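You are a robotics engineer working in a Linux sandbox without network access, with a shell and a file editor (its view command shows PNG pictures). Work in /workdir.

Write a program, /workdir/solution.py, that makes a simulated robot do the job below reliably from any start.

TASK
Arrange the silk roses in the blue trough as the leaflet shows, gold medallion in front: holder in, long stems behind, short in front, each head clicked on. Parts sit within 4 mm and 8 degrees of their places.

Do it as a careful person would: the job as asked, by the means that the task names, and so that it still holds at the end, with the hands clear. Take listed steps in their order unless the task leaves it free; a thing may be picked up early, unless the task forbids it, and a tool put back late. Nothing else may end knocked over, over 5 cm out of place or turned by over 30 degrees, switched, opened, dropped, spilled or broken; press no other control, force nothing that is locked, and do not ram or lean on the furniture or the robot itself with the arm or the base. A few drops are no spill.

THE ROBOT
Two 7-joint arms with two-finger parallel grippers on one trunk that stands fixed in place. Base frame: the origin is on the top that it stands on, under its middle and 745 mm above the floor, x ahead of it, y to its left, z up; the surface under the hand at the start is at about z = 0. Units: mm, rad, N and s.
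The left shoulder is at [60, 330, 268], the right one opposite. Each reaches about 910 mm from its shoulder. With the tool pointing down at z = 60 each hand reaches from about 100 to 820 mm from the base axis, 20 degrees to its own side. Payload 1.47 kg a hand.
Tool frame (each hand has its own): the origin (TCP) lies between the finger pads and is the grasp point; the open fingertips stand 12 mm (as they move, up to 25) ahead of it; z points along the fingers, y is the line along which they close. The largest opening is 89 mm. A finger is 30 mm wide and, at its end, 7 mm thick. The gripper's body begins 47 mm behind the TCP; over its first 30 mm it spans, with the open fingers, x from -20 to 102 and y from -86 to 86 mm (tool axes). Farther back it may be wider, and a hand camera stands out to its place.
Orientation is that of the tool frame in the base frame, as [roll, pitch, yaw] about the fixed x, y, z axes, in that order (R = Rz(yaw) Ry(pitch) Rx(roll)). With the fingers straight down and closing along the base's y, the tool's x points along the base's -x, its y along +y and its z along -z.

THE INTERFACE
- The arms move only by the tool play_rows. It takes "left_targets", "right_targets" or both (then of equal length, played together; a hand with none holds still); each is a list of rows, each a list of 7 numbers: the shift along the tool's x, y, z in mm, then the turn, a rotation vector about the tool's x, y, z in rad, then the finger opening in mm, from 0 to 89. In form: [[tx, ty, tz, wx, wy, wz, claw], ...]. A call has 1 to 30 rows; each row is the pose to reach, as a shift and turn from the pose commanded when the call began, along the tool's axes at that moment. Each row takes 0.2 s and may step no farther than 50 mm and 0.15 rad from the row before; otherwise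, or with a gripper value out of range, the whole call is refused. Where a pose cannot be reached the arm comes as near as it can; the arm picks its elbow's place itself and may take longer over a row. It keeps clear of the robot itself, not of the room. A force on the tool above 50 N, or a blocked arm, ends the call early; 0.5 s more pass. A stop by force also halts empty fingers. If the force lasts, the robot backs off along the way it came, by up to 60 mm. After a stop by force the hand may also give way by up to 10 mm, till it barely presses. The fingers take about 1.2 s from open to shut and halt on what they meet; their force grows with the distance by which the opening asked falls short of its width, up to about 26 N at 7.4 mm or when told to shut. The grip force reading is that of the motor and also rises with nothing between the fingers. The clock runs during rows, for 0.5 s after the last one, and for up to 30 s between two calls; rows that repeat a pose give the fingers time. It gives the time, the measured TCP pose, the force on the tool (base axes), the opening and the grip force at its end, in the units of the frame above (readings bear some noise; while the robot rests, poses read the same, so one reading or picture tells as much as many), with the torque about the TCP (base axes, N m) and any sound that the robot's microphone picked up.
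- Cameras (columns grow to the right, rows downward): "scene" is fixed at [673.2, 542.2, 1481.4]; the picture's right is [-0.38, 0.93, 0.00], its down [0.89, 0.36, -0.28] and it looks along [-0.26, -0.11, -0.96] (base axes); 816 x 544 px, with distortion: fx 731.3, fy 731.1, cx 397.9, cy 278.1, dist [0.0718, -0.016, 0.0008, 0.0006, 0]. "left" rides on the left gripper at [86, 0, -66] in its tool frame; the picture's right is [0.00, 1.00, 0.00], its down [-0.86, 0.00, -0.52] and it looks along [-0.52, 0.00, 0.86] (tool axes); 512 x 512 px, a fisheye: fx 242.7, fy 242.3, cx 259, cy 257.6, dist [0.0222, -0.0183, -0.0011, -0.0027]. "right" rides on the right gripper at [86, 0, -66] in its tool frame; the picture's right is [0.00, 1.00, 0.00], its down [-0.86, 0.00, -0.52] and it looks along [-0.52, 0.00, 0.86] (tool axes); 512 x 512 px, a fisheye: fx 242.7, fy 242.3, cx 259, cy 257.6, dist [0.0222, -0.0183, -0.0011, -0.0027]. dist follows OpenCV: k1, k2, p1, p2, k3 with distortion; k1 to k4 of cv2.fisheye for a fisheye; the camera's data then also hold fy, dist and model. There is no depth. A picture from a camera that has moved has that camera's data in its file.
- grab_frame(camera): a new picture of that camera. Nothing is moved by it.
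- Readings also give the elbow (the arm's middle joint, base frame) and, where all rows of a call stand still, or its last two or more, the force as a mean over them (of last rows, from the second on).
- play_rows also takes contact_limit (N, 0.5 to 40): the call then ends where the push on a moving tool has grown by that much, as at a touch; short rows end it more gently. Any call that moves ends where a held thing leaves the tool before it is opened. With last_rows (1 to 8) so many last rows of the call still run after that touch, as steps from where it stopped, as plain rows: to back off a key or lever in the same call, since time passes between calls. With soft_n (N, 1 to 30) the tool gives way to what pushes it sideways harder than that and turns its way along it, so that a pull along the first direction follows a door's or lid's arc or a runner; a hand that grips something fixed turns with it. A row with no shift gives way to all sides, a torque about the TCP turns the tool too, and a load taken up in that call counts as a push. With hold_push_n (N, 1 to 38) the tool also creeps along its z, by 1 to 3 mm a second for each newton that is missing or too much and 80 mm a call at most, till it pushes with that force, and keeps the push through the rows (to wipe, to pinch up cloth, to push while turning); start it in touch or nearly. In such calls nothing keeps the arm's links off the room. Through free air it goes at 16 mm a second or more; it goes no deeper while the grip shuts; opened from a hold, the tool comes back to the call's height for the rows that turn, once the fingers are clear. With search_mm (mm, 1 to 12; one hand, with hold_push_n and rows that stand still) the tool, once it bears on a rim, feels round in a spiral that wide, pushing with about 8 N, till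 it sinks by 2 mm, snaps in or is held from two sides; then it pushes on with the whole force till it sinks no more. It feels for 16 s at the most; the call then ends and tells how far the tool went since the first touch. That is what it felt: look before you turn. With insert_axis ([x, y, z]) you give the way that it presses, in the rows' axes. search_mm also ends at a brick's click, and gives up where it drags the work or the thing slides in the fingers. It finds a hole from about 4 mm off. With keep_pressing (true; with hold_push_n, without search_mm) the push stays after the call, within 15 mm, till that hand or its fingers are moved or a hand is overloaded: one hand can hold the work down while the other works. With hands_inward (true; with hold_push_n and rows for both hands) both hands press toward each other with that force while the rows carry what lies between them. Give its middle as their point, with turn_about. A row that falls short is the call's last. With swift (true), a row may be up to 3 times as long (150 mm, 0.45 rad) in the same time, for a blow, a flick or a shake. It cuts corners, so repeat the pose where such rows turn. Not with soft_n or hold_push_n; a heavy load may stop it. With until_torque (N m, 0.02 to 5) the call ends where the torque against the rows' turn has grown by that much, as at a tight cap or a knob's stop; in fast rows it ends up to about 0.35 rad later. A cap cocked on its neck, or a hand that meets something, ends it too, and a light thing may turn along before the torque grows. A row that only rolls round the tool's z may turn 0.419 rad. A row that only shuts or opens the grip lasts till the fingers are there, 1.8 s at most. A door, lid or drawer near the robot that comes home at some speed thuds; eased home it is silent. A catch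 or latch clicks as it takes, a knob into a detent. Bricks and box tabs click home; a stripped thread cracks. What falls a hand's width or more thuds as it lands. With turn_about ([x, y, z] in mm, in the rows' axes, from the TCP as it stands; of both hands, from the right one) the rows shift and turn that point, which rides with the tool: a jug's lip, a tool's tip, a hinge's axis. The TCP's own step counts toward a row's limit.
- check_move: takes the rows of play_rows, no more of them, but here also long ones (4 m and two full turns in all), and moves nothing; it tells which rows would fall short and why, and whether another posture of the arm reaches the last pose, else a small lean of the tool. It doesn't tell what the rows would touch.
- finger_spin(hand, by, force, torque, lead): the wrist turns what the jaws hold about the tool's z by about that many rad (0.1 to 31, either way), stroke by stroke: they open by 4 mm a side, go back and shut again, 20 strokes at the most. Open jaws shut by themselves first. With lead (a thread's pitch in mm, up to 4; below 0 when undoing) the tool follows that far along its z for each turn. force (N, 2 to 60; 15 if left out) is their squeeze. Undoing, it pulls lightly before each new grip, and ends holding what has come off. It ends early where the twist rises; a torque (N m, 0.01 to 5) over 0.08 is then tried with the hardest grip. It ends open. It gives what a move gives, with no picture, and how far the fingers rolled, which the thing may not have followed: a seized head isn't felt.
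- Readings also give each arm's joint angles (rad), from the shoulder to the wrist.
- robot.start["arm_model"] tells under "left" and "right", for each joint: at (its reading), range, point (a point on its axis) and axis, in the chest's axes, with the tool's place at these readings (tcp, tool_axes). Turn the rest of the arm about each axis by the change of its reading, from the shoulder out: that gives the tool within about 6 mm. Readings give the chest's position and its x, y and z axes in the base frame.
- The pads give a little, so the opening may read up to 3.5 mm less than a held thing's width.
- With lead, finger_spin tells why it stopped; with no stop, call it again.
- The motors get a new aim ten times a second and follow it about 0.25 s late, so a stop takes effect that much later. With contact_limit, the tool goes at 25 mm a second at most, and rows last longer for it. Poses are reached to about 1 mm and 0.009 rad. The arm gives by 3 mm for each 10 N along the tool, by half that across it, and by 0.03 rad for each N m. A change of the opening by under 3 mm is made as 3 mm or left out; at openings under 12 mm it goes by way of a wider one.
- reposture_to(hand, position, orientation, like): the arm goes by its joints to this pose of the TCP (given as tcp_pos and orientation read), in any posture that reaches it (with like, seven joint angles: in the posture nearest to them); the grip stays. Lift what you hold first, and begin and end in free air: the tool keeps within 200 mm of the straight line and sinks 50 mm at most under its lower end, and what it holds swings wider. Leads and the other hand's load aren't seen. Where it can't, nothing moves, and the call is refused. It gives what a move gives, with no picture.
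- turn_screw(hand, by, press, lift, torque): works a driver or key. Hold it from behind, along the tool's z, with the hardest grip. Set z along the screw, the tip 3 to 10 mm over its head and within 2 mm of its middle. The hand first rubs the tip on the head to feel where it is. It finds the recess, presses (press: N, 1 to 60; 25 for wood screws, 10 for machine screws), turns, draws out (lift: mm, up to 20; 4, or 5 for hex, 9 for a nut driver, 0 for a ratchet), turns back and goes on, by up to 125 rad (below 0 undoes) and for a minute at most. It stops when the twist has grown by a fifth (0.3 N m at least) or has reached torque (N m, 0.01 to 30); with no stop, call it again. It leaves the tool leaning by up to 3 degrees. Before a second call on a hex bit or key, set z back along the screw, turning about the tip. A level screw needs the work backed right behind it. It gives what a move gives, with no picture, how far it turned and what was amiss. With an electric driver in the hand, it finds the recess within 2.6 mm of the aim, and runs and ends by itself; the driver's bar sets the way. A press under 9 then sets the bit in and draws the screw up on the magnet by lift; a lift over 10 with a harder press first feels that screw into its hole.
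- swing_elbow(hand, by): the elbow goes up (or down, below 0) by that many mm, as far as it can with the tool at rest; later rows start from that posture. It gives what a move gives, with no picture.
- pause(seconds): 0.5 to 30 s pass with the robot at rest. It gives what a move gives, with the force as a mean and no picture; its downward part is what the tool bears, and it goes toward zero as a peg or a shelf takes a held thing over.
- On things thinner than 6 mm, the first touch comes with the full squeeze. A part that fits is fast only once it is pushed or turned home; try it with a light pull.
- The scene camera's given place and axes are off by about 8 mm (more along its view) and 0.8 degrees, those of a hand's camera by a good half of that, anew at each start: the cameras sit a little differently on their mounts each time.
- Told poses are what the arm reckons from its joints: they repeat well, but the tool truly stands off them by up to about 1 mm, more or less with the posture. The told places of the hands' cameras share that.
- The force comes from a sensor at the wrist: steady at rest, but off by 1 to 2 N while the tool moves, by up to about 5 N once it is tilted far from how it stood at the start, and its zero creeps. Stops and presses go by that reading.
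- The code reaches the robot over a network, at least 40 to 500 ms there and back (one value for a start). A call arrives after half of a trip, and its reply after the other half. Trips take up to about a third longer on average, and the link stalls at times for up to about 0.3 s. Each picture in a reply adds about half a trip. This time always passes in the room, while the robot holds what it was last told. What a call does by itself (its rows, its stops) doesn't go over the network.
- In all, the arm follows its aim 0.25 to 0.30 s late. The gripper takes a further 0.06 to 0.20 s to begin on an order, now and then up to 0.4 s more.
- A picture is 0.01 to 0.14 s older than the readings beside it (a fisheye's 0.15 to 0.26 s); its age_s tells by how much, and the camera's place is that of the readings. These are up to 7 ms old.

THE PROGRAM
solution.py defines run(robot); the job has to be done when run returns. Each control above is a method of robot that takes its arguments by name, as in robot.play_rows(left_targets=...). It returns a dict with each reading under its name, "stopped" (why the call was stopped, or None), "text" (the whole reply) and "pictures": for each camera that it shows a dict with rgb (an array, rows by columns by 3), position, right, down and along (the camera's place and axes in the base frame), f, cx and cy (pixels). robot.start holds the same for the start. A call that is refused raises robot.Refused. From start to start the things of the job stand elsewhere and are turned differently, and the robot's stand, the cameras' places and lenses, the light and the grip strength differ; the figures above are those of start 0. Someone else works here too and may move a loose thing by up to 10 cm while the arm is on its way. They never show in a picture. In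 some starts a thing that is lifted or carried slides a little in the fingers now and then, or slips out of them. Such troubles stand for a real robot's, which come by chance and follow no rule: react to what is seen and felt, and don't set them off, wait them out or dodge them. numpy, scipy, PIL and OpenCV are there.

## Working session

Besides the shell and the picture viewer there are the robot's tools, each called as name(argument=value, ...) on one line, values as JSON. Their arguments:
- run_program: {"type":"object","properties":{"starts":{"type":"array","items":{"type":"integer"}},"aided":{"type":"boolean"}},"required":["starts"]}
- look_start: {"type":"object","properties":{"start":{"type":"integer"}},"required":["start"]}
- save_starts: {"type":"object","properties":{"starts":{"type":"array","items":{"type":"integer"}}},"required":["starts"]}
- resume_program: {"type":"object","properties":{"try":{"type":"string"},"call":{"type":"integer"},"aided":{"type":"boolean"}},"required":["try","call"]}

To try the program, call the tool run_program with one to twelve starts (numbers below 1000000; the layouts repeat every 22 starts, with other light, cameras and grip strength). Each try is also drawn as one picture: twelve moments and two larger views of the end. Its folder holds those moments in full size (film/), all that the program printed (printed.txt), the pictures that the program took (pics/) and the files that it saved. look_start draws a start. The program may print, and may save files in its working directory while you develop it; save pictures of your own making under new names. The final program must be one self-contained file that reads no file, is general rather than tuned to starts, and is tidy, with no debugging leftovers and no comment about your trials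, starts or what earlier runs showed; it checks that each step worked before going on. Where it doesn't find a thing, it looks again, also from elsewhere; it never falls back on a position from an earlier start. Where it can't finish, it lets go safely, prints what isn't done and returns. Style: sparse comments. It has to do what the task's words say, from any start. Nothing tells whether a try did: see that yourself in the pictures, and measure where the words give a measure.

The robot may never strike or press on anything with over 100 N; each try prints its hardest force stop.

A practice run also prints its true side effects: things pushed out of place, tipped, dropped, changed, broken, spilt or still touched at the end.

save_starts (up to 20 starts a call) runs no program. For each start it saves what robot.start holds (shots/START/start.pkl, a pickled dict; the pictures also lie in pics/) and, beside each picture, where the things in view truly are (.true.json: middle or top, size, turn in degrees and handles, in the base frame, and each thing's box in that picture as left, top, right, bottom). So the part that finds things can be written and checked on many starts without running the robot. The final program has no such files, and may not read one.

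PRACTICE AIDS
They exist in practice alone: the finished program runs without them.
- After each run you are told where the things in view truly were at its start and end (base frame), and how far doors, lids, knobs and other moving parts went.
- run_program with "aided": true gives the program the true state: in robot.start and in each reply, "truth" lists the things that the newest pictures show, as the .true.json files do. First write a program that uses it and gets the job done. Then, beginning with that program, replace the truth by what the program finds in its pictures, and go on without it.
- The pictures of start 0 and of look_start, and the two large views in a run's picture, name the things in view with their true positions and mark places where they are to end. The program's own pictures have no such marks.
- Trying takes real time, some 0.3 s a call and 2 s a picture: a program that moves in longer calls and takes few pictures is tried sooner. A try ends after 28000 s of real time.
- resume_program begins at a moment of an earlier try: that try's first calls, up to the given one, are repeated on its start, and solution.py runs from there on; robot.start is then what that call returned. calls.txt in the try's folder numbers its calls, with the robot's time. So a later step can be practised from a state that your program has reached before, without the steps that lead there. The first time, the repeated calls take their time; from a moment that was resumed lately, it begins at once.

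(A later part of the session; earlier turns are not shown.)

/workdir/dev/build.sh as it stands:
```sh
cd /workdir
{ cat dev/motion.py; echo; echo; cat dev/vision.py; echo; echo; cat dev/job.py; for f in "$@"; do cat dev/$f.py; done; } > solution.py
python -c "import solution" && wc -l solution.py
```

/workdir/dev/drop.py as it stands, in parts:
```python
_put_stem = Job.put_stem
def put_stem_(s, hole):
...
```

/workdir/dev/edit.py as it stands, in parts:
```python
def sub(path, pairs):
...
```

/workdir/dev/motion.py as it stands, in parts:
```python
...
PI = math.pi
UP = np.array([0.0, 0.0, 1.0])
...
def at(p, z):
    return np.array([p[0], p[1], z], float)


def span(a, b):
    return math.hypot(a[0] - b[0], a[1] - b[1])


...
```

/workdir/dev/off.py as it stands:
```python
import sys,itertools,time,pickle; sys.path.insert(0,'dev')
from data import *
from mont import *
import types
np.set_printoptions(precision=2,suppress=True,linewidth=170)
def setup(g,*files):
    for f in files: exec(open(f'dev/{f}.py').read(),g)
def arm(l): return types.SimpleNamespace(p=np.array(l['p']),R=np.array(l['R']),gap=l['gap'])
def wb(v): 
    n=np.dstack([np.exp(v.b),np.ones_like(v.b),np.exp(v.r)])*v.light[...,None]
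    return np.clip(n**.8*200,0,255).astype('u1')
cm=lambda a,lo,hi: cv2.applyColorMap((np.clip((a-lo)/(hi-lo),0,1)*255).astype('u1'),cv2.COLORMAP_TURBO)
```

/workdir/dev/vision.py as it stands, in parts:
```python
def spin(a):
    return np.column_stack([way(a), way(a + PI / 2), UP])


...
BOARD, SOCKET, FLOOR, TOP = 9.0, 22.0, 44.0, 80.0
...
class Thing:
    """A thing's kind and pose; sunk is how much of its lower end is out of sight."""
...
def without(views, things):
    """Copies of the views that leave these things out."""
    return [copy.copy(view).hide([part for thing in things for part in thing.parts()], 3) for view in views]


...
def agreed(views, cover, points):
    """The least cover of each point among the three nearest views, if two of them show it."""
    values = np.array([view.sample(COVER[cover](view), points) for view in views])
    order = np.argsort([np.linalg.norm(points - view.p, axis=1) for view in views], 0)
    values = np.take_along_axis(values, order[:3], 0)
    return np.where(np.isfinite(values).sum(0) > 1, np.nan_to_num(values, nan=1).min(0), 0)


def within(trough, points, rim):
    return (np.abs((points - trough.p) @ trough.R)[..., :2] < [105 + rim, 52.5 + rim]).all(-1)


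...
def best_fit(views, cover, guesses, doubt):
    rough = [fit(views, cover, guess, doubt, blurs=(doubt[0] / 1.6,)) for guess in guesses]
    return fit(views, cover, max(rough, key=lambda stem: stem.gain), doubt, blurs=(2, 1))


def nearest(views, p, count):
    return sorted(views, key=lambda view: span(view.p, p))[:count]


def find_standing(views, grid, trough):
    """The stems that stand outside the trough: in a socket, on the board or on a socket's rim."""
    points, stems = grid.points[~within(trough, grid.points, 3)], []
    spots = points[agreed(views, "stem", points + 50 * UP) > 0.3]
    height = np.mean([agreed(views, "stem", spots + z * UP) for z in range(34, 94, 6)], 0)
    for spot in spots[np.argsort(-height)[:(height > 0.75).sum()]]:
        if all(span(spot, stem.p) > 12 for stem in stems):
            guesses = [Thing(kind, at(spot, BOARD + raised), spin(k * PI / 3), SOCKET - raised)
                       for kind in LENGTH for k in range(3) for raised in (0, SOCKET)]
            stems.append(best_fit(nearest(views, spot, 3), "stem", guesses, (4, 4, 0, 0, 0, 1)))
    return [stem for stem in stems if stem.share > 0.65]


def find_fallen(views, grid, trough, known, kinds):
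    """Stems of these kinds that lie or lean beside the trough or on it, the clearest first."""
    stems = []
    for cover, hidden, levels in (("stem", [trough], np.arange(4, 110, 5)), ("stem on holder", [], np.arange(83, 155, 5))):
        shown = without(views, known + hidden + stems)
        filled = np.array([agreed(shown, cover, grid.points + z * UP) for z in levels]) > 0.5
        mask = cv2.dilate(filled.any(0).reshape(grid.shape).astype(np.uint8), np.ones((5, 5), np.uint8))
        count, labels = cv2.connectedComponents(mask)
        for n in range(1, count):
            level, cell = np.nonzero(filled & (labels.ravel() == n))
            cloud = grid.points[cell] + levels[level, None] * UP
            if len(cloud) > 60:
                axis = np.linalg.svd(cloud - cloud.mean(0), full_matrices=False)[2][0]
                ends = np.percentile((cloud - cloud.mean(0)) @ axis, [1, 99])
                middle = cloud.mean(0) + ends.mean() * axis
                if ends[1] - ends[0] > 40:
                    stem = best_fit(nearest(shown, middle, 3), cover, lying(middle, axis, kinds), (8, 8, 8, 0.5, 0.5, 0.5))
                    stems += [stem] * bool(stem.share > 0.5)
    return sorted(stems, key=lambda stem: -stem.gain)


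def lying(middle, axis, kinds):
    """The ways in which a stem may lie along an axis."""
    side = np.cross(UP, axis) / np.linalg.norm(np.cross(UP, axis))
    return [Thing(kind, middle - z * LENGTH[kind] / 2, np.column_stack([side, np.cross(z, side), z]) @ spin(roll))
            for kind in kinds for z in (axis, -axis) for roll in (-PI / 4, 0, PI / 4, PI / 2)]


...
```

```bash
cd /workdir && sed -n 381,760p dev/job.py
```

```text
        arm.grip(24)
        views = [self.look()]
        stem = self.study(views, stem)

        def merit(a):
            pick, put = down(stem.yaw + a), down(self.trough.yaw + a)
            return (not self.clear(at(stem.p, foot + GRASP[stem.kind]), pick),
                    not (self.reaches(at(goal, 310), put) and self.reaches(at(stem.p, 230), pick)))

        heading = stem.yaw + min((ASKEW, PI - ASKEW, -ASKEW, PI + ASKEW), key=merit)
        self.hover(at(stem.p, 230), [heading])
        self.ease(at(stem.p, foot + length + 42), down(heading), step=15)
        views.append(self.look())
        seen = self.study(views, stem)
        if span(seen.p, stem.p) > 2.5 or seen.kind != stem.kind:
            raise Trouble("the stem has moved")
        heading += wrap(seen.yaw - stem.yaw, PI)
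        self.ease(at(seen.p, seen.p[2] + length + 30), down(heading))
        self.ease(at(seen.p, seen.p[2] + GRASP[stem.kind]), down(heading))
        self.take(Thing(seen.kind, seen.p, seen.R), 8)
        self.lift(GRASP[stem.kind] + 160)

    def study(self, views, stem):
        """A standing stem's length, place and heading, from close by."""
        guesses = [Thing(kind, stem.p, spin(stem.yaw + turn), stem.sunk) for kind in LENGTH for turn in (0, PI)]
        doubt = (4, 4, 0.5 * len(views) - 0.5, 0, 0, 0.3)
        seen = max((fit(views, "stem", guess, doubt) for guess in guesses), key=lambda seen: seen.gain)
        if seen.share < 0.75:
            raise Trouble("the stem isn't where it was")
        return seen

    def spot_hole(self, view, hole):
        spots = [spot for spot in view.hit(view.holes(), TOP) if span(spot, self.place(hole)) < 7]
        return spots[0] if spots else self.place(hole)

    def sight(self, hole):
        """Measure the held stem and the hole under it in one picture."""
        arm, view = self.arm, self.look()
        self.holding()
        spot = self.spot_hole(view, hole)
        view.hide([part for thing in self.placed() for part in thing.parts()], 2)
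        view.hide([arm.p + box((-16, 16), (-9, 9), (-25, 28)) @ arm.R.T, spot + ring(5, 0)], 1)
        stem, pads = self.held.on(arm), arm.p + 15 * arm.R[:, 2]
        seen = fit([view], "stem on holder", stem, (0.5, 0.4, 2, 0.012, 0.03, 0.2), arm.R, pads, (2, 1))
        self.held = Thing(stem.kind, seen.p, seen.R @ spin(stem.yaw - seen.yaw)).seen_from(arm)
        return spot

    def aim(self, target, limit=3):
        """Bring the held thing to target, closing the gap that the first move leaves."""
        p, R = self.tool_pose(target)
        for _ in range(3):
            moved = self.arm.move(p, R, step=8, settle=1, contact_limit=limit)
            if not moved or span(self.held.on(self.arm).p, target.p) < 0.25:
                break

    def peck(self, hole, goal, yaw, rings):
        """Try the held stem at goal and round about it till it sinks in, and let go. False if it doesn't."""
        arm, kind = self.arm, self.held.kind
        level, touched = TOP + 7, False
        for offset in [np.zeros(3)] + around(0.9, rings):
            self.aim(Thing(kind, at(goal + spin(arm.yaw) @ offset, level), spin(yaw)))
            arm.shift((TOP - 8 - level) * UP, step=2, contact_limit=2.5)
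            if not arm.stopped:
                arm.shift((FLOOR - 7 - self.held.on(arm).p[2]) * UP, step=5, contact_limit=4)
            self.holding()
            foot = self.held.on(arm).p
            if foot[2] < TOP - 12:
                # The holder has some play in the trough; the stem draws it to the middle.
                arm.shift(self.place(hole) - goal, contact_limit=5)
                self.release(24)
                stem = Thing(kind, at(self.place(hole), FLOOR), spin(yaw), TOP - FLOOR)
                self.stems[hole] = stem.seen_from(self.trough)
                return True
            if not touched or foot[2] > TOP + 0.5:
                # The touch tells how far along the line of sight the foot is.
                ray, touched = self.held.p - LENS, True
                self.held = self.held.moved(ray * (TOP - foot[2]) / (arm.R @ ray)[2])
            level = self.held.on(arm).p[2] + 2.5
            arm.shift(2.5 * UP)
        return False

    def put_stem(self, hole, turn=0):
        """Put the held stem into a hole, its leaves turned by so much from the trough's length."""
        def over(goal, z):
            return self.tool_pose(Thing(self.held.kind, at(goal, z), self.trough.R @ spin(turn)))

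        self.approach(lambda: self.fly(over(self.place(hole), 200)))
        goal = self.spot_hole(self.view, hole)
        for rings in (1, 2, 3):
            for _ in range(2):
                self.ease(*over(goal, TOP + 28), step=12)
                before, goal = self.held, self.sight(hole)
                if np.linalg.norm(before.p - self.held.p) < 2:
                    break
            if self.peck(hole, goal, self.trough.yaw + turn, rings):
                return
        raise Trouble("the stem doesn't go into its hole")

    def measure(self, view, hole, *turns):
        """The stem in a hole as a view shows it, tried with these turns; None if it isn't seen there."""
        stem = self.stems[hole].on(self.trough)
        things = [thing for thing in self.placed() if span(thing.p, stem.p) > 10] + self.in_hand()
        view.hide([part for thing in things for part in thing.parts()], 2)
        guesses = [stem.moved(0, spin(turn), stem.p) for turn in turns]
        seen = max((fit([view], "stem on holder", guess, (2, 2, 0, 0, 0, 0.3)) for guess in guesses),
                   key=lambda seen: seen.gain)
        return seen if seen.share > 0.5 and span(seen.p, stem.p) < 9 else None

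    def check_stem(self, hole):
        """Look down on a stem in its hole, and turn it if its leaves don't run along the trough."""
        arm = self.arm
        for turns in (3, 2, 1, 0):
            self.rise(225)
            arm.move(at(self.place(hole), 225) - LENS[0] * way(arm.yaw))
            stem = self.measure(self.look(), hole, 0, PI / 3, -PI / 3)
            if stem is None:
                del self.stems[hole]
                raise Trouble("the stem isn't in its hole")
            self.stems[hole] = stem.seen_from(self.trough)
            error = wrap(self.trough.yaw - stem.yaw, PI)
            if not turns or abs(error) < 0.075:
                return
            end = min(self.lengthwise(self.trough) - np.sign(error) * ASKEW,
                      key=lambda a: self.strain(at(stem.p, 225), a - error / 2))
            self.hover(at(stem.p, 225), [end - error])
            self.ease(at(stem.p, FLOOR + GRASP[stem.kind]), down(end - error))
            arm.grip(0)
            arm.move(arm.p, down(end), contact_limit=6)
            arm.grip(24)

    def study_fallen(self, stem):
        """A fallen stem's pose, from three sides."""
        middle, views = stem.middle(), []
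        for turn in (0.5, 2.6, 4.7):
            self.rise(235)
            self.hover(at(middle, 235), bearing(stem.R[:, 2]) + turn + np.array([0, 0.4, -0.4]))
            for z in np.arange(middle[2] + 100, 220, 25):
                if self.clear(at(middle, z - 5), self.arm.R, range(0, 100, 20)):
                    self.ease(at(middle, z), step=20)
                    break
            views.append(self.look())
        grid = Grid(Thing("board", at(middle, 0)), 200, 200, 2)
        found = find_fallen(views, grid, self.trough, self.loose + self.placed(), [stem.kind])
        if not found or found[0].share < 0.65:
            raise Trouble("the stem isn't where it was")
        return found[0]

    def grip_fallen(self, stem):
        """Take a fallen stem by the first grip that has room and hasn't been tried."""
        arm = self.arm
        for p, R in grips(stem):
            if all(span(p + 26 * R[:, 2], tried) > 8 for tried in self.gripped) and self.room(p, R):
                break
        else:
            raise Trouble("there is no room for the hand at the stem")
        self.gripped.append(p + 26 * R[:, 2])
        self.rise()
        self.fly((at(p, CRUISE), R))
        self.ease(p + 45 * UP, R, step=15)
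        self.ease(p + 14 * UP, R, step=8)
        arm.move(p - 9 * UP, R, step=2, contact_limit=3)
        if arm.p[2] > p[2] - 1.5:
            raise Trouble("the fingers don't get down beside the stem")
        self.take(stem, 8)
        self.gripped = []
        self.lift()

    def stand_up(self, stem, hole):
        """Take a fallen stem aslant, if need be after moving it to a free place, and put it in with a tilted hand."""
        for _ in range(3):
            self.arm.grip(16)
            self.grip_fallen(self.study_fallen(stem))
            if self.held.R[2, 2] < -0.7:
                for turn in sorted(np.arange(16) * PI / 8, key=lambda a: abs(wrap(a, PI))):
                    upright = Thing(stem.kind, at(self.place(hole), FLOOR), self.trough.R @ spin(turn))
                    if self.room(*self.tool_pose(upright)):
                        self.put_stem(hole, turn)
                        self.rise()
                        self.arm.wrist = -1
                        return self.hover(at(upright.p, CRUISE), self.lengthwise(self.trough), LENS[0])
                raise Trouble("there is no room for the hand at the hole")
            stem = self.lay_down()
        raise Trouble("the stem can't be taken so that it will stand up")

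    def choose(self, kind):
        """The next thing of a kind: what lies on the trough comes first, what lies or has failed before comes last."""
        if not any(thing.kind == kind for thing in self.loose):
            self.take_stock()
        things = [thing for thing in self.loose if thing.kind == kind]
        if not things:
            raise Trouble("none is seen")
        thing = min(things, key=lambda thing: (
            not within(self.trough, thing.middle(), 0), sum(span(thing.middle(), p) < 20 for p in self.chosen),
            thing.lean > 0.1, span(thing.p, self.trough.p)))
        self.chosen.append(thing.middle())
        self.loose.remove(thing)
        return thing

    def plant(self, hole):
        stem = self.choose(STEMS[hole])
        if stem.lean > 0.1:
            self.stand_up(stem, hole)
        else:
            self.pick_stem(stem, hole)
            self.put_stem(hole)
        self.check_stem(hole)

    def take_stock(self):
        self.arm.grip(89)
        views, self.loose = self.survey(), []
        for colour in sorted(set(HEADS.values())):
            wanted = sum(HEADS[hole] == colour and hole not in self.heads for hole in HEADS)
            self.loose += find_heads(views, self.grid, self.trough, colour)[:wanted]
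        self.loose += find_standing(views, self.grid, self.trough)
        known = self.loose + self.placed()
        missing = [kind for kind in LENGTH if sum(thing.kind == kind for thing in known) < 3]
        if missing:
            self.loose += find_fallen(views, self.grid, self.trough, known, missing)

    # Heads

    def pick_head(self, head):
        arm = self.arm
        self.rise()
        arm.claw = 70
        heading = min(head.yaw + np.array([0, 0.7, -0.7, PI / 2, PI]), key=lambda a: (
            not self.clear(at(head.p, 57), down(a)), not self.reaches(at(head.p, 240), down(a))))
        self.hover(at(head.p, CRUISE), [heading])
        for z in (140, 100):
            self.ease(at(head.p, z), down(heading), step=20)
            view, before = self.look(), head
            head = fit([view], head.kind, head, (9, 9, 0, 0, 0, 0), blurs=(5, 2, 1))
            if head.share < 0.8 or shade(view, head) != head.kind:
                raise Trouble("the head isn't where it was")
        if span(before.p, head.p) > 4:
            raise Trouble("the head has moved")
        self.ease(at(head.p, 57), down(heading))
        self.take(head, 48.5)
        self.lift()

    def put_head(self, hole):
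        arm, kind = self.arm, self.held.kind
        seat = FLOOR + LENGTH[STEMS[hole]] + 21
        self.approach(lambda: self.hover(at(self.stems[hole].on(self.trough).p, CRUISE),
                                         self.trough.yaw + self.held.yaw + np.array([0, PI, 0.7, -0.7])))
        goal, R = (self.measure(self.view, hole, 0) or self.stems[hole].on(self.trough)).p, arm.R.copy()
        upright = lambda p, z: Thing(kind, at(p, z), down(bearing(R[:, 0])) @ self.held.R)
        outward = at(goal - arm.chain.shoulder, 0) / span(goal, arm.chain.shoulder)
        self.ease(*self.tool_pose(upright(goal, seat + 22)), step=12)
        level, highest = seat + 18, seat + 8
        for offset in around(1.7, 1) + around(1.7, 3):
            self.aim(upright(goal + R @ offset, level))
            arm.shift((seat - 6 - level) * UP, step=2.5, contact_limit=3)
            self.holding()
            z = self.held.on(arm).p[2]
            highest = max(highest, z)
            if z < highest - 2:
                arm.shift(-9 * (UP + 0.3 * outward), step=2, contact_limit=17)
                if "snap" in arm.text:
                    arm.move(*self.tool_pose(upright(self.place(hole), self.held.on(arm).p[2] + 0.5)), contact_limit=8)
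                    self.release(64)
                    self.heads[hole] = Thing(kind, at(self.place(hole), seat + 2.5)).seen_from(self.trough)
                    return
            level = highest + 3
            arm.shift((level - self.held.on(arm).p[2]) * UP)
        raise Trouble("the head doesn't click on")

    def spot_head(self, views, hole):
        head = self.heads[hole].on(self.trough)
        others = [self.heads[other].on(self.trough) for other in self.heads if other != hole]
        seen = fit(without(views, others), head.kind, head, (4, 4, 0, 0, 0, 0))
        if seen.share < 0.6 or span(seen.p, head.p) > 10:
            del self.heads[hole]
            raise Trouble(f"the {head.kind} head isn't on its stem")
        return seen

    def crown(self, hole):
        self.pick_head(self.choose(HEADS[hole]))
        self.put_head(hole)
        self.rise(self.arm.p[2] + 55)
        self.spot_head([self.look()], hole)

    def straighten(self):
        """Look the roses over from two sides, and draw those that lean upright with the fingertips."""
        arm = self.arm
        for rounds in (3, 2, 1, 0):
            self.rise(330)
            arm.grip(0)
            views = []
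            for heading in self.nearer_first(self.lengthwise(self.trough)):
                self.hover(at(self.trough.p, 330), heading + np.array([0, 0.4, -0.4]), LENS[0])
                views.append(self.look())
            heads = {hole: self.spot_head(views, hole) for hole in list(self.heads)}
            offsets = {hole: at(head.p - self.place(hole), 0) for hole, head in heads.items()}
            common = np.clip(np.median([np.zeros(3), *offsets.values()], 0), -1.5, 1.5)
            leaning = [hole for hole in heads if span(offsets[hole], common) > (3.2 if rounds else 4)]
            if not leaning:
                return
            for hole in leaning if rounds else []:
                top = heads[hole].p + 35.5 * UP
                self.ease(at(top, CRUISE), step=20)
                self.ease(top + 8 * UP)
                arm.shift(-14 * UP, step=1, contact_limit=1.5)
                arm.shift(common - offsets[hole] - UP, step=1.5)
                self.rise(gently=10)
        print("not done: a rose still leans")

    # The whole job

    def attempt(self, name, step, done=lambda: False, tries=4):
        for _ in range(tries):
            try:
                step()
                return True
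            except self.troubles as trouble:
                print(f"{name}: {trouble}")
                self.recover()
                self.loose, self.arm.wrist = [], -1
                if done():
                    return True
        print(f"not done: {name}")
        return False

    def recover(self):
        for let_go in (self.set_down, self.set_down, self.lower):
            try:
                if self.held:
                    let_go()
                return self.rise()
            except self.troubles as trouble:
                print(f"letting go: {trouble}")

    def recheck(self, hole):
        self.rise()
        self.arm.grip(24)
        self.hover(at(self.place(hole), CRUISE), self.nearer_first(self.lengthwise(self.trough)), LENS[0])
        self.check_stem(hole)

    def plant_all(self):
        for hole, kind in STEMS.items():
            self.attempt(f"{kind} stem", lambda: self.plant(hole), lambda: hole in self.stems, tries=6)
        if self.dropped:
            for hole in list(self.stems):
                self.attempt("checking a stem", lambda: self.recheck(hole), lambda: hole not in self.stems, tries=2)

    def park_right(self):
        right = Arm(self.robot, "right")
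        if right.p[1] > -250:
            right.move(at(right.p, max(right.p[2], 330)))
            right.move(np.array([480, -380, 380]), down(PI / 2), step=40)

    def run(self):
        self.park_right()
        if (self.attempt("finding the trough", self.prepare) and self.attempt("holder", self.put_holder)
                and self.attempt("holder's seat", self.check_holder)):
            self.plant_all()
            self.loose = []
            for hole, colour in HEADS.items():
                if hole in self.stems:
                    self.attempt(f"{colour} head", lambda: self.crown(hole))
                else:
                    print(f"not done: {colour} head")
            self.attempt("looking the roses over", self.straighten, tries=2)
        else:
            print("not done: stems and heads")
        self.rise(330)


def run(robot):
    Job(robot).run()
```

```bash
cd /workdir && cat dev/dbg.py; cat dev/drop.py; cat dev/x9.py; cat dev/final.py; cat dev/show.sh; ls runs | tail -30
```

```text
import json, pickle, traceback, sys as _sys
np.set_printoptions(precision=2, suppress=True, linewidth=200)
LOG = []; TXT = open('dbg.txt', 'w'); STATE = {'t': 0, 'truth': []}
def note(*a): print('%6.1f' % STATE['t'], *a, file=TXT, flush=True)
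_read = Arm.read
def read(s, rep):
    _read(s, rep); STATE['t'] = rep['time_s']
    x = [l[:160] for l in rep['text'].split('\n') if not l.startswith(('right_', 'left_', 'chest', 'time', 'left joints', 'right joints')) and not any(k in l for k in ('picture', 'hardest press', 'stops so far'))]
    if x: note('  X', s.p, s.force, x)
Arm.read = read
def look(s):
    rep = s.robot.grab_frame(camera='left'); STATE['truth'] = rep.get('truth', [])
    f = _sys._getframe(1); tag = f.f_code.co_name + '<' + f.f_back.f_code.co_name
    LOG.append(dict(tag=tag, truth=STATE['truth'], p=s.arm.p.tolist(), R=s.arm.R.tolist(), yaw=s.arm.yaw, gap=s.arm.gap, t=STATE['t'], q=s.arm.q.tolist(), mount=s.mount.tolist(),
                    held=s.held and [s.held.kind, s.held.p.tolist(), s.held.R.tolist()], placed=[[t.kind, t.p.tolist(), t.R.tolist()] for t in s.placed()]))
    json.dump(LOG, open('log.json', 'w'))
    note('look', len(LOG) - 1, tag, s.arm.p, round(s.arm.yaw, 2), s.arm.gap)
    return View(rep['pictures']['left'], s.arm, s.mount)
Job.look = look
def truth_of(t):
    key = {'long': 'rose stem', 'short': 'rose stem', 'trough': 'trough', 'holder': 'holder'}.get(t.kind, 'silk')
    c = t.point([0, 0, {'long': 64, 'short': 46.5, 'trough': 47, 'holder': -10}.get(t.kind, -10.5)])
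    T = [u for u in STATE['truth'] if key in u['name']]
    if not T: return ''
    u = min(T, key=lambda u: np.linalg.norm(c - u['centre']))
    return 'err %s yaw %.1f tilt %.1f/%d' % (c - u['centre'], wrap(math.degrees(t.yaw) - u['yaw'], 360 if t.kind in LENGTH else 180), math.degrees(t.lean), u['tilt'])
_fit = fit
def fit(views, cover, thing, *a, **k):
    r = _fit(views, cover, thing, *a, **k); who = _sys._getframe(1).f_code.co_name
    if who not in ('<listcomp>', '<genexpr>') and not (who == 'best_fit' and (len(k.get('blurs')) == 1 or r.lean == 0 and r.share > 0.75)):
        note('  fit', who, r.kind, r.p, 'd', r.p - thing.p, 'dyaw %.1f share %.2f' % (math.degrees(wrap(r.yaw - thing.yaw)), r.share), truth_of(r))
    return r
def spy(name, show=lambda s, r: ''):
    f = getattr(Job, name)
    def g(s, *a, **k):
        r = f(s, *a, **k); note(name, show(s, r)); return r
    setattr(Job, name, g)
spy('study', lambda s, r: '%s %s yaw %.1f share %.2f %s' % (r.kind, r.p, math.degrees(r.yaw), r.share, truth_of(r)))
spy('spot_board', lambda s, r: '%s %.1f %s' % (s.board.p, math.degrees(s.board.yaw), [(t['centre'], t['yaw']) for t in STATE['truth'] if 'board' in t['name']]))
spy('prepare', lambda s, r: '%s trough %s %.1f' % (s.mount * [1, 1, 1, 1e3, 1e3, 1e3], s.trough.p, math.degrees(s.trough.yaw)))
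spy('sight', lambda s, r: 'hole %s held %s' % (r, s.held.p)); spy('spot_hole', lambda s, r: r)
spy('aim', lambda s, r: s.held.on(s.arm).p)
spy('take', lambda s, r: '%s %s gap %.1f' % (s.held.kind, s.held.p, s.arm.gap))
spy('take_stock', lambda s, r: [(t.kind, t.middle().round().tolist(), round(t.lean, 1)) for t in s.loose if t.kind in LENGTH] + [len(s.loose)])
spy('lift', lambda s, r: s.arm.force); spy('peck', lambda s, r: r); spy('put_stem'); spy('stand_up'); spy('put_head'); spy('put_holder')
_cal = calibrate
def calibrate(s):
    r = _cal(s); note('calibrate', len(s), r[0] * [1, 1, 1, 1e3, 1e3, 1e3], r[2], truth_of(r[1])); return r
_init = Trouble.__init__
Trouble.__init__ = lambda s, *a: (note('TROUBLE', *a), Exception.__init__(s, *a))[1]

spy('lay_down', lambda s, r: '%s %s %.0f' % (r.kind, r.middle(), math.degrees(bearing(r.R[:, 2]))))
spy('study_fallen', lambda s, r: '%s %s %.0f lean %.0f share %.2f %s' % (r.kind, r.middle(), math.degrees(bearing(r.R[:, 2])), math.degrees(r.lean), r.share, truth_of(r)))
spy('grip_fallen', lambda s, r: 'tool z %s held z %s q %s' % (s.arm.R[:, 2], s.held.R[:, 2], s.arm.q))
_run = Job.run
def run_(s):
    try:
        _run(s)
    except Exception:
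        note(traceback.format_exc()); print(traceback.format_exc())
    s.look()
Job.run = run_

_put_stem = Job.put_stem
def put_stem_(s, hole):
    if not hasattr(s, 'rng'):
        s.rng = np.random.default_rng(int(abs(s.robot.start['left_tcp_pos'][0] * 1000 + s.robot.start['right_tcp_pos'][1] * 10)))
        s.drops = list(s.rng.choice(list(STEMS), 3, replace=False))
    if hole in s.drops:
        s.drops.remove(hole)
        f = s.rng.uniform(0, 1); z = s.arm.p[2]
        goal = at(s.place(hole), 200 + GRASP[s.held.kind])
        s.arm.move(s.arm.p + f * (goal - s.arm.p))
        note('DROP', hole, s.held.kind, 'f %.2f' % f, s.arm.p)
        s.arm.grip(13); s.arm.grip(0)
    return _put_stem(s, hole)
Job.put_stem = put_stem_
Job.crown = lambda s, hole: None
Job.straighten = lambda s: None
_ts = Job.take_stock
def ts(s):
    _ts(s)
    note('TRUE', [(t['name'][:5], t['centre'], t['tilt']) for l in LOG[-6:] for t in l['truth'] if 'stem' in t['name'] and 'holder' not in t['name'] and (t['tilt'] > 5)][-2:])
Job.take_stock = ts
from off import *
setup(globals(),'motion','vision','job')
from multiprocessing import Pool
def scenes(run):
    L=log(run); out=[]; cur=[]
    for l in L:
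        if l['tag'].startswith('survey<take'): cur.append(l)
        if cur and (not l['tag'].startswith('survey<take') or (len(cur)>4 and np.linalg.norm(np.array(cur[-1]['p'])-cur[0]['p'])>660)): out.append(cur); cur=[]
    res=[]; last=None
    for c in out:
        T={(t['name'],*t['centre']):t for l in c for t in l['truth']}
        key=sorted(k for k,t in T.items() if 'rose stem' in t['name'] and (t['tilt']>3 or 60<t['centre'][2]<100 and t['centre'][2] not in (73,91)))
        if key and key!=last: res.append((run,c,list(T.values())))
        last=key
    return res
def work(a):
    run,c,T=a; t0=time.time()
    views=[View(load(l['file']),arm(l),np.array(l['mount'])) for l in c]
    g=lambda k:[t for t in T if k in t['name']]
    tr=Thing('trough',at(g('trough')[0]['centre'],0),spin(np.radians(g('trough')[0]['yaw']))); b=g('board')[0]; grid=Grid(Thing('b',at(b['centre'],0),spin(np.radians(b['yaw']))),1000,420,2)
    placed=[Thing(k,p,np.array(R),36) for k,p,R in c[0]['placed']]
    known=placed+[h for col in ('pink','red','yellow','white') for h in find_heads(views,grid,tr,col)]
    st=find_standing(views,grid,tr); known+=st
    miss=[k for k in LENGTH if sum(t.kind==k for t in known)<3]
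    f=find_fallen(views,grid,tr,known,miss) if miss else []
    out=f'{run} t{c[0]["t"]:.0f} st {len(st)} pl {len(placed)} miss {miss} {time.time()-t0:.0f}s\n'
    for t in g('rose stem'):
        if t['tilt']>3: out+=f"     true {t['name'][:5]} {t['centre']} {t['tilt']}\n"
    for s in f+[s for s in st if s.sunk==0 or not near(T,'rose stem',s.middle(),5)]: out+=f'     seen {s.kind} {s.middle().round()} {np.degrees(s.lean):.0f} share {s.share:.2f} gain {1e3*s.gain:.1f}\n'
    return out
if __name__=='__main__':
    S=[s for r in sorted(glob.glob(f'runs/{sys.argv[1]}*')) for s in scenes(r[5:])]
    with Pool(8) as p: print(''.join(p.map(work,S)))
import sys,json,numpy as np
for run in sys.argv[1:]:
    try: T=json.load(open(f'runs/{run}/log.json'))[-1]['truth']
    except Exception as e: print(run,e); continue
    tr=[t for t in T if 'trough' in t['name']][0]; a=np.radians(tr['yaw']); R=np.array([[np.cos(a),np.sin(a)],[-np.sin(a),np.cos(a)]])
    loc=lambda t:R@(np.array(t['centre'][:2])-tr['centre'][:2]); out=[]; 
    h=[t for t in T if 'holder' in t['name']][0]; out.append('holder %.1f'%np.linalg.norm(loc(h)))
    for key in ('rose stem','silk'):
        e=[]
        for x in (-66,0,66):
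            for y in (28,-28):
                c=[t for t in T if key in t['name'] and np.linalg.norm(loc(t)-[x,y])<15]
                if not c: e.append('--'); continue
                t=c[0]; z={('rose stem',28):108,('rose stem',-28):91,('silk',28):185,('silk',-28):150}[key,y]
                col={(0,28):'red',(0,-28):'yellow'}.get((x,y),'white' if y>0 else 'pink') if key=='silk' else ('long' if y>0 else 'short')
                dy=(t['yaw']-tr['yaw']+90)%180-90
                e.append('%.1f'%np.linalg.norm(loc(t)-[x,y])+('/t%d'%t['tilt'] if t['tilt'] else '')+('/y%d'%dy if abs(dy)>4 else '')+('/Z%d'%(t['centre'][2]-z) if abs(t['centre'][2]-z)>1 else '')+('' if col in t['name'] else '/WRONG'))
        out.append(' '.join(e))
    print(run,' | '.join(out))
# usage: show.sh run from to
awk -v a=$2 -v b=$3 '$1+0>=a && $1+0<=b' runs/$1/dbg.txt | grep -v "survey<" | sed 's/\["stopped in row \([0-9]*\) (left hand): the force on the tool.*/STOP \1/; s/ spill [0-9.-]*//' | tr -s ' ' | cut -c1-${4:-150}
036_start319
036_start323
036_start330
036_start331
036_start337
037_start319
037_start323
037_start330
037_start337
038_start20
040_start16
040_start19
040_start20
040_start319
040_start330
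040_start4
040_start42
040_start64
041_start1
041_start10
041_start11
041_start12
041_start13
041_start17
041_start2
041_start20
041_start3
041_start5
041_start6
041_start8
```

```bash
cd /workdir && grep -h "fit best_fit" runs/040_*/dbg.txt runs/037_*/dbg.txt | awk '{print}' | cut -c1-200 | head -30; (OMP_NUM_THREADS=1 timeout 560 python dev/x9.py 041 > v/x9.txt 2>&1; cat v/x9.txt | cut -c1-120)
```

```text
 171.1   fit best_fit long [276.4  131.26   9.  ] d [ 0.05 -0.02  0.  ] dyaw 0.0 share 0.94 err [ 1.4  -0.74  0.  ] yaw 0.8 tilt 0.0/0
 171.1   fit best_fit short [406.4  131.64   9.  ] d [-0.16  0.05  0.  ] dyaw -1.2 share 0.85 err [ 1.4  -0.36 -0.5 ] yaw 0.7 tilt 0.0/0
 171.1   fit best_fit long [276.9   56.05   9.  ] d [0.02 0.11 0.  ] dyaw -0.1 share 0.92 err [ 0.9  -0.95  0.  ] yaw 0.5 tilt 0.0/0
 171.1   fit best_fit short [406.77  56.71   9.  ] d [-0.01  0.02  0.  ] dyaw 0.2 share 0.90 err [ 0.77 -0.29 -0.5 ] yaw 0.4 tilt 0.0/0
 171.1   fit best_fit long [277.23 -18.81   9.  ] d [ 0.13 -0.01  0.  ] dyaw -0.0 share 0.91 err [ 1.23 -0.81  0.  ] yaw 1.4 tilt 0.0/0
 171.1   fit best_fit short [432.59 -55.78  18.08] d [ 0.35 -1.55 -0.31] dyaw 1.5 share 0.81 err [ 0.76  0.19 -0.02] yaw -178.6 tilt 98.8/96
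 546.6   fit best_fit short [430.78 -55.27  17.94] d [-0.54 -0.22 -0.18] dyaw 0.6 share 0.94 err [-0.88  0.39  2.28] yaw 0.2 tilt 95.8/96
 621.3   fit best_fit short [448.22 225.95  14.62] d [-0.03 -0.29  0.11] dyaw -0.1 share 0.94 err [ 1.17 -2.88  2.12] yaw 0.3 tilt 83.2/84
 141.1   fit best_fit short [ 436.29 -144.09    9.  ] d [-0.04  0.01  0.  ] dyaw 0.1 share 0.93 err [-0.71 -0.09 -0.5 ] yaw 0.3 tilt 0.0/0
 141.1   fit best_fit long [310.81 -62.31   9.  ] d [0.02 0.09 0.  ] dyaw -0.2 share 0.95 err [-0.19  0.69  0.  ] yaw -0.1 tilt 0.0/0
 141.1   fit best_fit short [440.27 -69.21   9.  ] d [-0.02  0.01  0.  ] dyaw -0.1 share 0.92 err [-0.73 -0.21 -0.5 ] yaw -0.2 tilt 0.0/0
 141.1   fit best_fit long [314.79  12.7    9.  ] d [0.02 0.02 0.  ] dyaw -0.0 share 0.95 err [-0.21  0.7   0.  ] yaw 0.2 tilt 0.0/0
 141.1   fit best_fit short [444.24   5.43   9.  ] d [-0.01  0.08  0.  ] dyaw -0.5 share 0.89 err [-0.76 -0.57 -0.5 ] yaw 0.3 tilt 0.0/0
 141.1   fit best_fit long [ 306.78 -137.09    9.  ] d [ 0.01 -0.04  0.  ] dyaw -0.1 share 0.94 err [-0.22 -0.09  0.  ] yaw 0.3 tilt 0.0/0
 141.1   fit best_fit long [310.74 -62.36   9.  ] d [-0.03  0.06  0.  ] dyaw 0.2 share 0.94 err [-0.26  0.64  0.  ] yaw 179.2 tilt 0.0/0
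 459.4   fit best_fit short [491.82  -0.36  16.44] d [ 1.4  -0.54 -3.32] dyaw 1.4 share 0.84 err [-1.18 -0.85 -0.72] yaw 177.9 tilt 89.0/84
 498.4   fit best_fit short [493.08  -2.32  14.26] d [-0.39 -0.35  0.61] dyaw -0.5 share 0.90 err [-1.43 -1.99  1.79] yaw 179.0 tilt 83.2/84
 563.8   fit best_fit short [491.38 101.14  14.33] d [ 0.03 -0.18 -0.47] dyaw -0.0 share 0.89 err [ 1.28 -1.78  2.28] yaw 179.8 tilt 82.6/84
 156.6   fit best_fit long [244.67 128.52   9.  ] d [0.08 0.11 0.  ] dyaw 0.1 share 0.94 err [-0.33  0.52  0.  ] yaw -0.2 tilt 0.0/0
 156.6   fit best_fit short [232.63 -69.16   9.  ] d [0.01 0.04 0.  ] dyaw -0.2 share 0.86 err [-0.37  0.84 -0.5 ] yaw -1.8 tilt 0.0/0
 156.6   fit best_fit short [285.12 -15.84   9.  ] d [-0.03 -0.    0.  ] dyaw 0.2 share 0.85 err [ 0.12  1.16 -0.5 ] yaw 0.0 tilt 0.0/0
 156.6   fit best_fit long [192.52  75.18   9.  ] d [0.05 0.07 0.  ] dyaw -0.3 share 0.93 err [0.52 1.18 0.  ] yaw -1.1 tilt 0.0/0
 156.6   fit best_fit long [140.06  21.8    9.  ] d [-0.01 -0.08  0.  ] dyaw 0.1 share 0.92 err [0.06 0.8  0.  ] yaw 1.2 tilt 0.0/0
 156.6   fit best_fit short [337.28  37.78   9.  ] d [0.03 0.02 0.  ] dyaw -0.4 share 0.87 err [-0.72  0.78 -0.5 ] yaw -0.9 tilt 0.0/0
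 158.8   fit best_fit short [383.24 -92.23   9.  ] d [-0.03  0.08  0.  ] dyaw 0.1 share 0.87 err [-0.76 -0.23 -0.5 ] yaw -0.5 tilt 0.0/0
 158.8   fit best_fit long [252.37 -19.52   9.  ] d [0.   0.05 0.  ] dyaw 0.2 share 0.91 err [-0.63  0.48  0.  ] yaw 0.2 tilt 0.0/0
 158.8   fit best_fit short [382.14 -17.29   9.  ] d [-0.01  0.11  0.  ] dyaw -0.4 share 0.87 err [-0.86 -0.29 -0.5 ] yaw -0.1 tilt 0.0/0
 158.8   fit best_fit long [251.24  55.88   9.  ] d [-0.    0.13  0.  ] dyaw -0.2 share 0.94 err [-0.76  0.88  0.  ] yaw 0.7 tilt 0.0/0
 158.8   fit best_fit short [380.89  57.49   9.  ] d [-0.22 -0.06  0.  ] dyaw -0.3 share 0.80 err [-1.11 -0.51 -0.5 ] yaw 1.3 tilt 0.0/0
 158.8   fit best_fit long [253.73 -94.43   9.  ] d [0.17 0.03 0.  ] dyaw 0.0 share 0.89 err [-0.27  0.57  0.  ] yaw 0.5 tilt 0.0/0
041_start1 t348 st 4 pl 1 miss ['long'] 19s
     true long  [199.0, 244.0, 17.0] 102
     seen long [210. 254.  23.] 80 share 0.87 gain 16.8
041_start1 t604 st 3 pl 2 miss ['long'] 23s
     true long  [432.0, 268.0, 18.0] 95
     seen long [434. 265.  12.] 101 share 0.79 gain 13.3
     seen long [278. 274. 106.] 4 share 0.78 gain 2.8
     seen long [278. 274. 110.] 5 share 0.71 gain 2.6
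041_start1 t753 st 3 pl 2 miss ['long'] 22s
     true long  [432.0, 270.0, 18.0] 95
     seen long [434. 262.  14.] 54 share 0.85 gain 13.6
     seen long [278. 274. 110.] 6 share 0.84 gain 5.0
     seen long [278. 273. 111.] 1 share 0.87 gain 4.9
041_start1 t901 st 3 pl 2 miss ['long'] 16s
     true long  [434.0, 269.0, 18.0] 95
     seen long [438. 265.   7.] 95 share 0.77 gain 12.7
041_start1 t1063 st 3 pl 2 miss ['long'] 20s
     true long  [430.0, 270.0, 18.0] 95
     seen long [431. 260.  12.] 53 share 0.84 gain 14.1
     seen long [279. 275. 111.] 3 share 0.77 gain 3.5
041_start1 t1187 st 1 pl 3 miss ['long', 'short'] 30s
     true long  [430.0, 270.0, 18.0] 95
     true short [380.0, 71.0, 23.0] 77
     seen short [380.  67.  24.] 77 share 0.82 gain 12.5
     seen short [427. 267.  23.] 81 share 0.84 gain 12.1
     seen long [277. 275. 113.] 7 share 0.79 gain 4.2
     seen short [283. 274.  97.] 25 share 0.73 gain 4.0
041_start1 t1400 st 1 pl 4 miss ['long'] 19s
     true long  [431.0, 269.0, 18.0] 95
     true short [433.0, 263.0, 26.0] 93
     seen long [429. 277.  34.] 124 share 0.88 gain 7.4
     seen long [421. 234.  33.] 157 share 0.86 gain 3.6
     seen long [280. 277. 111.] 5 share 0.70 gain 2.0
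     seen short [414. 254.  56.] 0 share 0.74 gain 9.4
041_start10 t337 st 3 pl 2 miss ['long'] 17s
     true long  [203.0, 201.0, 18.0] 96
     seen long [206. 200.  20.] 98 share 0.90 gain 21.5
041_start10 t616 st 1 pl 3 miss ['long', 'short'] 23s
     true long  [203.0, 201.0, 18.0] 96
     true short [248.0, 281.0, 87.0] 84
     seen short [253. 278.  87.] 81 share 0.86 gain 25.8
     seen long [205. 200.  19.] 97 share 0.92 gain 19.4
041_start10 t750 st 0 pl 3 miss ['long', 'short'] 29s
     true long  [203.0, 201.0, 18.0] 96
     true short [89.0, 237.0, 9.0] 84
     true short [248.0, 285.0, 87.0] 84
     seen short [252. 281.  91.] 75 share 0.85 gain 25.4
     seen long [205. 200.  20.] 97 share 0.91 gain 23.2
     seen short [113. 227.  40.] 16 share 0.81 gain 3.4
041_start11 t382 st 3 pl 2 miss ['long'] 17s
     true long  [254.0, -174.0, 10.0] 96
     seen long [ 254. -175.    8.] 99 share 0.86 gain 14.9
041_start11 t595 st 3 pl 2 miss ['long'] 15s
     true long  [406.0, 264.0, 18.0] 95
     seen long [405. 264.  19.] 95 share 0.84 gain 15.8
041_start11 t1089 st 2 pl 2 miss ['long', 'short'] 18s
     true long  [406.0, 264.0, 18.0] 95
     true short [412.0, 222.0, 20.0] 101
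     seen short [415. 241.  22.] 98 share 0.80 gain 12.8
041_start12 t168 st 5 pl 0 miss ['long'] 20s
     true long  [211.0, 243.0, 18.0] 95
     seen long [213. 243.  22.] 92 share 0.88 gain 20.9
041_start13 t205 st 5 pl 0 miss ['long'] 17s
     true long  [218.0, 340.0, 18.0] 95
     seen long [217. 344.  15.] 92 share 0.85 gain 19.2
041_start13 t318 st 3 pl 1 miss ['long'] 24s
     true long  [217.0, 89.0, 18.0] 96
     true long  [218.0, 340.0, 18.0] 95
     seen long [218.  88.  21.] 96 share 0.91 gain 22.4
     seen long [216. 342.  14.] 95 share 0.89 gain 19.4
041_start17 t451 st 2 pl 2 miss ['long', 'short'] 23s
     true short [402.0, 220.0, 18.0] 84
     seen short [280. 346. 124.] 7 share 0.92 gain 21.0
     seen short [399. 216.  19.] 83 share 0.86 gain 14.5
041_start2 t227 st 4 pl 1 miss ['long'] 15s
     true long  [238.0, 490.0, 18.0] 95
     seen long [235. 487.  19.] 94 share 0.88 gain 19.6
041_start2 t654 st 0 pl 4 miss ['long', 'short'] 21s
     true long  [238.0, 490.0, 18.0] 95
     true short [268.0, 178.0, 18.0] 84
     seen long [235. 487.  20.] 95 share 0.86 gain 18.1
     seen short [268. 179.  21.] 83 share 0.90 gain 15.3
041_start20 t345 st 2 pl 3 miss ['short'] 18s
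     true short [420.0, 79.0, 18.0] 84
     seen short [419.  80.  20.] 84 share 0.78 gain 10.3
041_start20 t452 st 0 pl 4 miss ['short'] 20s
     true short [282.0, -35.0, 23.0] 77
     true short [420.0, 79.0, 18.0] 84
     seen short [278. -37.  25.] 74 share 0.89 gain 17.7
     seen short [419.  81.  16.] 87 share 0.71 gain 9.1
     seen short [365. 258.  96.] 11 share 0.55 gain 0.3
041_start3 t260 st 4 pl 2 miss [] 6s
     true long  [280.0, -55.0, 73.0] 4
041_start3 t329 st 4 pl 2 miss [] 8s
     seen long [280. 100.  95.] 0 share 0.92 gain 27.1
041_start3 t619 st 1 pl 4 miss ['short'] 15s
     true short [344.0, 210.0, 89.0] 90
     seen short [343. 212.  89.] 88 share 0.84 gain 22.2
     seen long [280. 100.  95.] 0 share 0.92 gain 27.6
041_start5 t229 st 24 pl 1 miss ['long'] 24s
     true long  [264.0, 147.0, 35.0] 90
     seen long [265. 115.  63.] 17 share 0.70 gain 2.4
     seen short [266. 164.  56.] 0 share 0.70 gain 7.5
     seen short [265. 148.  55.] 0 share 0.69 gain 7.3
     seen short [265. 143.  56.] 0 share 0.69 gain 7.4
     seen short [265. 141.  56.] 0 share 0.68 gain 6.8
     seen short [265. 144.  56.] 0 share 0.70 gain 7.5
     seen short [265. 140.  56.] 0 share 0.67 gain 6.6
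     seen short [265. 142.  78.] 0 share 0.65 gain 7.0
     seen short [265. 139.  55.] 0 share 0.67 gain 6.5
     seen short [265. 142.  55.] 0 share 0.68 gain 7.0
     seen short [265. 138.  55.] 0 share 0.66 gain 6.2
     seen short [265. 136.  56.] 0 share 0.65 gain 5.8
     seen short [265. 143.  56.] 0 share 0.69 gain 7.4
     seen short [266. 144.  56.] 0 share 0.70 gain 7.6
     seen short [265. 139.  56.] 0 share 0.67 gain 6.4
     seen short [266. 166.  56.] 0 share 0.70 gain 7.7
     seen short [265. 136.  56.] 0 share 0.65 gain 5.7
     seen short [266. 166.  56.] 0 share 0.70 gain 7.7
     seen short [266. 166.  55.] 0 share 0.70 gain 7.7
     seen short [267. 172.  55.] 0 share 0.73 gain 8.6
     seen short [267. 171.  56.] 0 share 0.73 gain 8.6
041_start6 t170 st 5 pl 0 miss ['long'] 13s
     true long  [198.0, 263.0, 17.0] 100
     seen long [199. 264.  19.] 100 share 0.87 gain 20.7
041_start8 t199 st 5 pl 0 miss ['long'] 13s
     true long  [354.0, 135.0, 18.0] 95
     seen long [352. 135.  19.] 95 share 0.82 gain 17.2
041_start8 t306 st 3 pl 1 miss ['long'] 12s
     true long  [227.0, 306.0, 18.0] 95
     true long  [354.0, 135.0, 18.0] 95
     seen long [352. 134.  19.] 95 share 0.88 gain 21.7
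     seen long [226. 309.  18.] 88 share 0.88 gain 15.3
     seen long [283. 279. 108.] 1 share 0.88 gain 7.0
```

```bash
cd /workdir/dev && cat > y1.py <<'EOF'
from edit import sub
sub('vision.py', [
 (('def find_standing', 'def lying'), '''def find_standing(views, grid, trough):
    """The stems that stand outside the trough: in a socket, on the board or on a socket's rim."""
    points, tried, stems = grid.points[~within(trough, grid.points, 3)], [], []
    spots = points[agreed(views, "stem", points + 50 * UP) > 0.3]
    height = np.mean([agreed(views, "stem", spots + z * UP) for z in range(34, 94, 6)], 0)
    for spot in spots[np.argsort(-height)[:(height > 0.75).sum()]]:
        if all(span(spot, p) > 12 for p in tried + [stem.p for stem in stems]):
            guesses = [Thing(kind, at(spot, BOARD + raised), spin(k * PI / 3), SOCKET - raised)
                       for kind in LENGTH for k in range(3) for raised in (0, SOCKET)]
            stem = best_fit(nearest(views, spot, 3), "stem", guesses, (4, 4, 0, 0, 0, 1))
            stems += [stem] * bool(stem.share > 0.75)
            tried.append(spot)
    return stems


def find_fallen(views, grid, trough, known, kinds):
    """Stems of these kinds that lie or lean beside the trough or on it, the clearest first."""
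    stems = []
    for cover, hidden, low, least in (("stem", [trough], 4, 0), ("stem on holder", [], TOP + 3, 0.01)):
        shown, levels = without(views, known + hidden + stems), low + np.arange(0, 90, 5)
        filled = np.array([agreed(shown, cover, grid.points + z * UP) for z in levels]) > 0.5
        mask = cv2.dilate(filled.any(0).reshape(grid.shape).astype(np.uint8), np.ones((5, 5), np.uint8))
        count, labels = cv2.connectedComponents(mask)
        for n in range(1, count):
            level, cell = np.nonzero(filled & (labels.ravel() == n))
            cloud = grid.points[cell] + levels[level, None] * UP
            if len(cloud) > 60:
                axis = np.linalg.svd(cloud - cloud.mean(0), full_matrices=False)[2][0]
                ends = np.percentile((cloud - cloud.mean(0)) @ axis, [1, 99])
                middle = cloud.mean(0) + ends.mean() * axis
                if ends[1] - ends[0] > 40:
                    guesses = lying(middle, axis, kinds)
                    stem = best_fit(nearest(shown, middle, 3), cover, guesses, (8, 8, 8, 0.5, 0.5, 0.5))
                    stems += [stem] * bool(stem.share > 0.5 and stem.gain > least)
    return sorted(stems, key=lambda stem: -stem.gain)


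'''),
])
sub('job.py', [
 ('''        missing = [kind for kind in LENGTH if sum(thing.kind == kind for thing in known) < 3]
        if missing:
            self.loose += find_fallen(views, self.grid, self.trough, known, missing)
''', '''        missing = [kind for kind in LENGTH for _ in range(3 - sum(thing.kind == kind for thing in known))]
        if missing:
            self.loose += find_fallen(views, self.grid, self.trough, known, sorted(set(missing)))[:len(missing)]
'''),
])
sub('drop.py', [('def put_stem_(s, hole):','def put_stem_(s, hole, turn=0):'),('return _put_stem(s, hole)','return _put_stem(s, hole, turn)'),('if hole in s.drops:','if hole in s.drops and s.arm.R[2, 2] < -0.98:')])
EOF
cat edit.py; python y1.py && grep -n "def find_fallen" -A3 vision.py && grep -n "^def lying" -B3 vision.py && cd .. && sh dev/build.sh dbg drop
```

```text
def sub(path, pairs):
    s=open(path).read()
    for a,b in pairs:
        if isinstance(a,tuple):
            i=s.index(a[0]); j=s.index(a[1],i); s=s[:i]+b+s[j:]
        else:
            assert s.count(a)==1,(a,s.count(a)); s=s.replace(a,b)
    open(path,'w').write(s)
331:def find_fallen(views, grid, trough, known, kinds):
332-    """Stems of these kinds that lie or lean beside the trough or on it, the clearest first."""
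333-    stems = []
334-    for cover, hidden, low, least in (("stem", [trough], 4, 0), ("stem on holder", [], TOP + 3, 0.01)):
350-    return sorted(stems, key=lambda stem: -stem.gain)
351-
352-
353:def lying(middle, axis, kinds):
1391 solution.py
```

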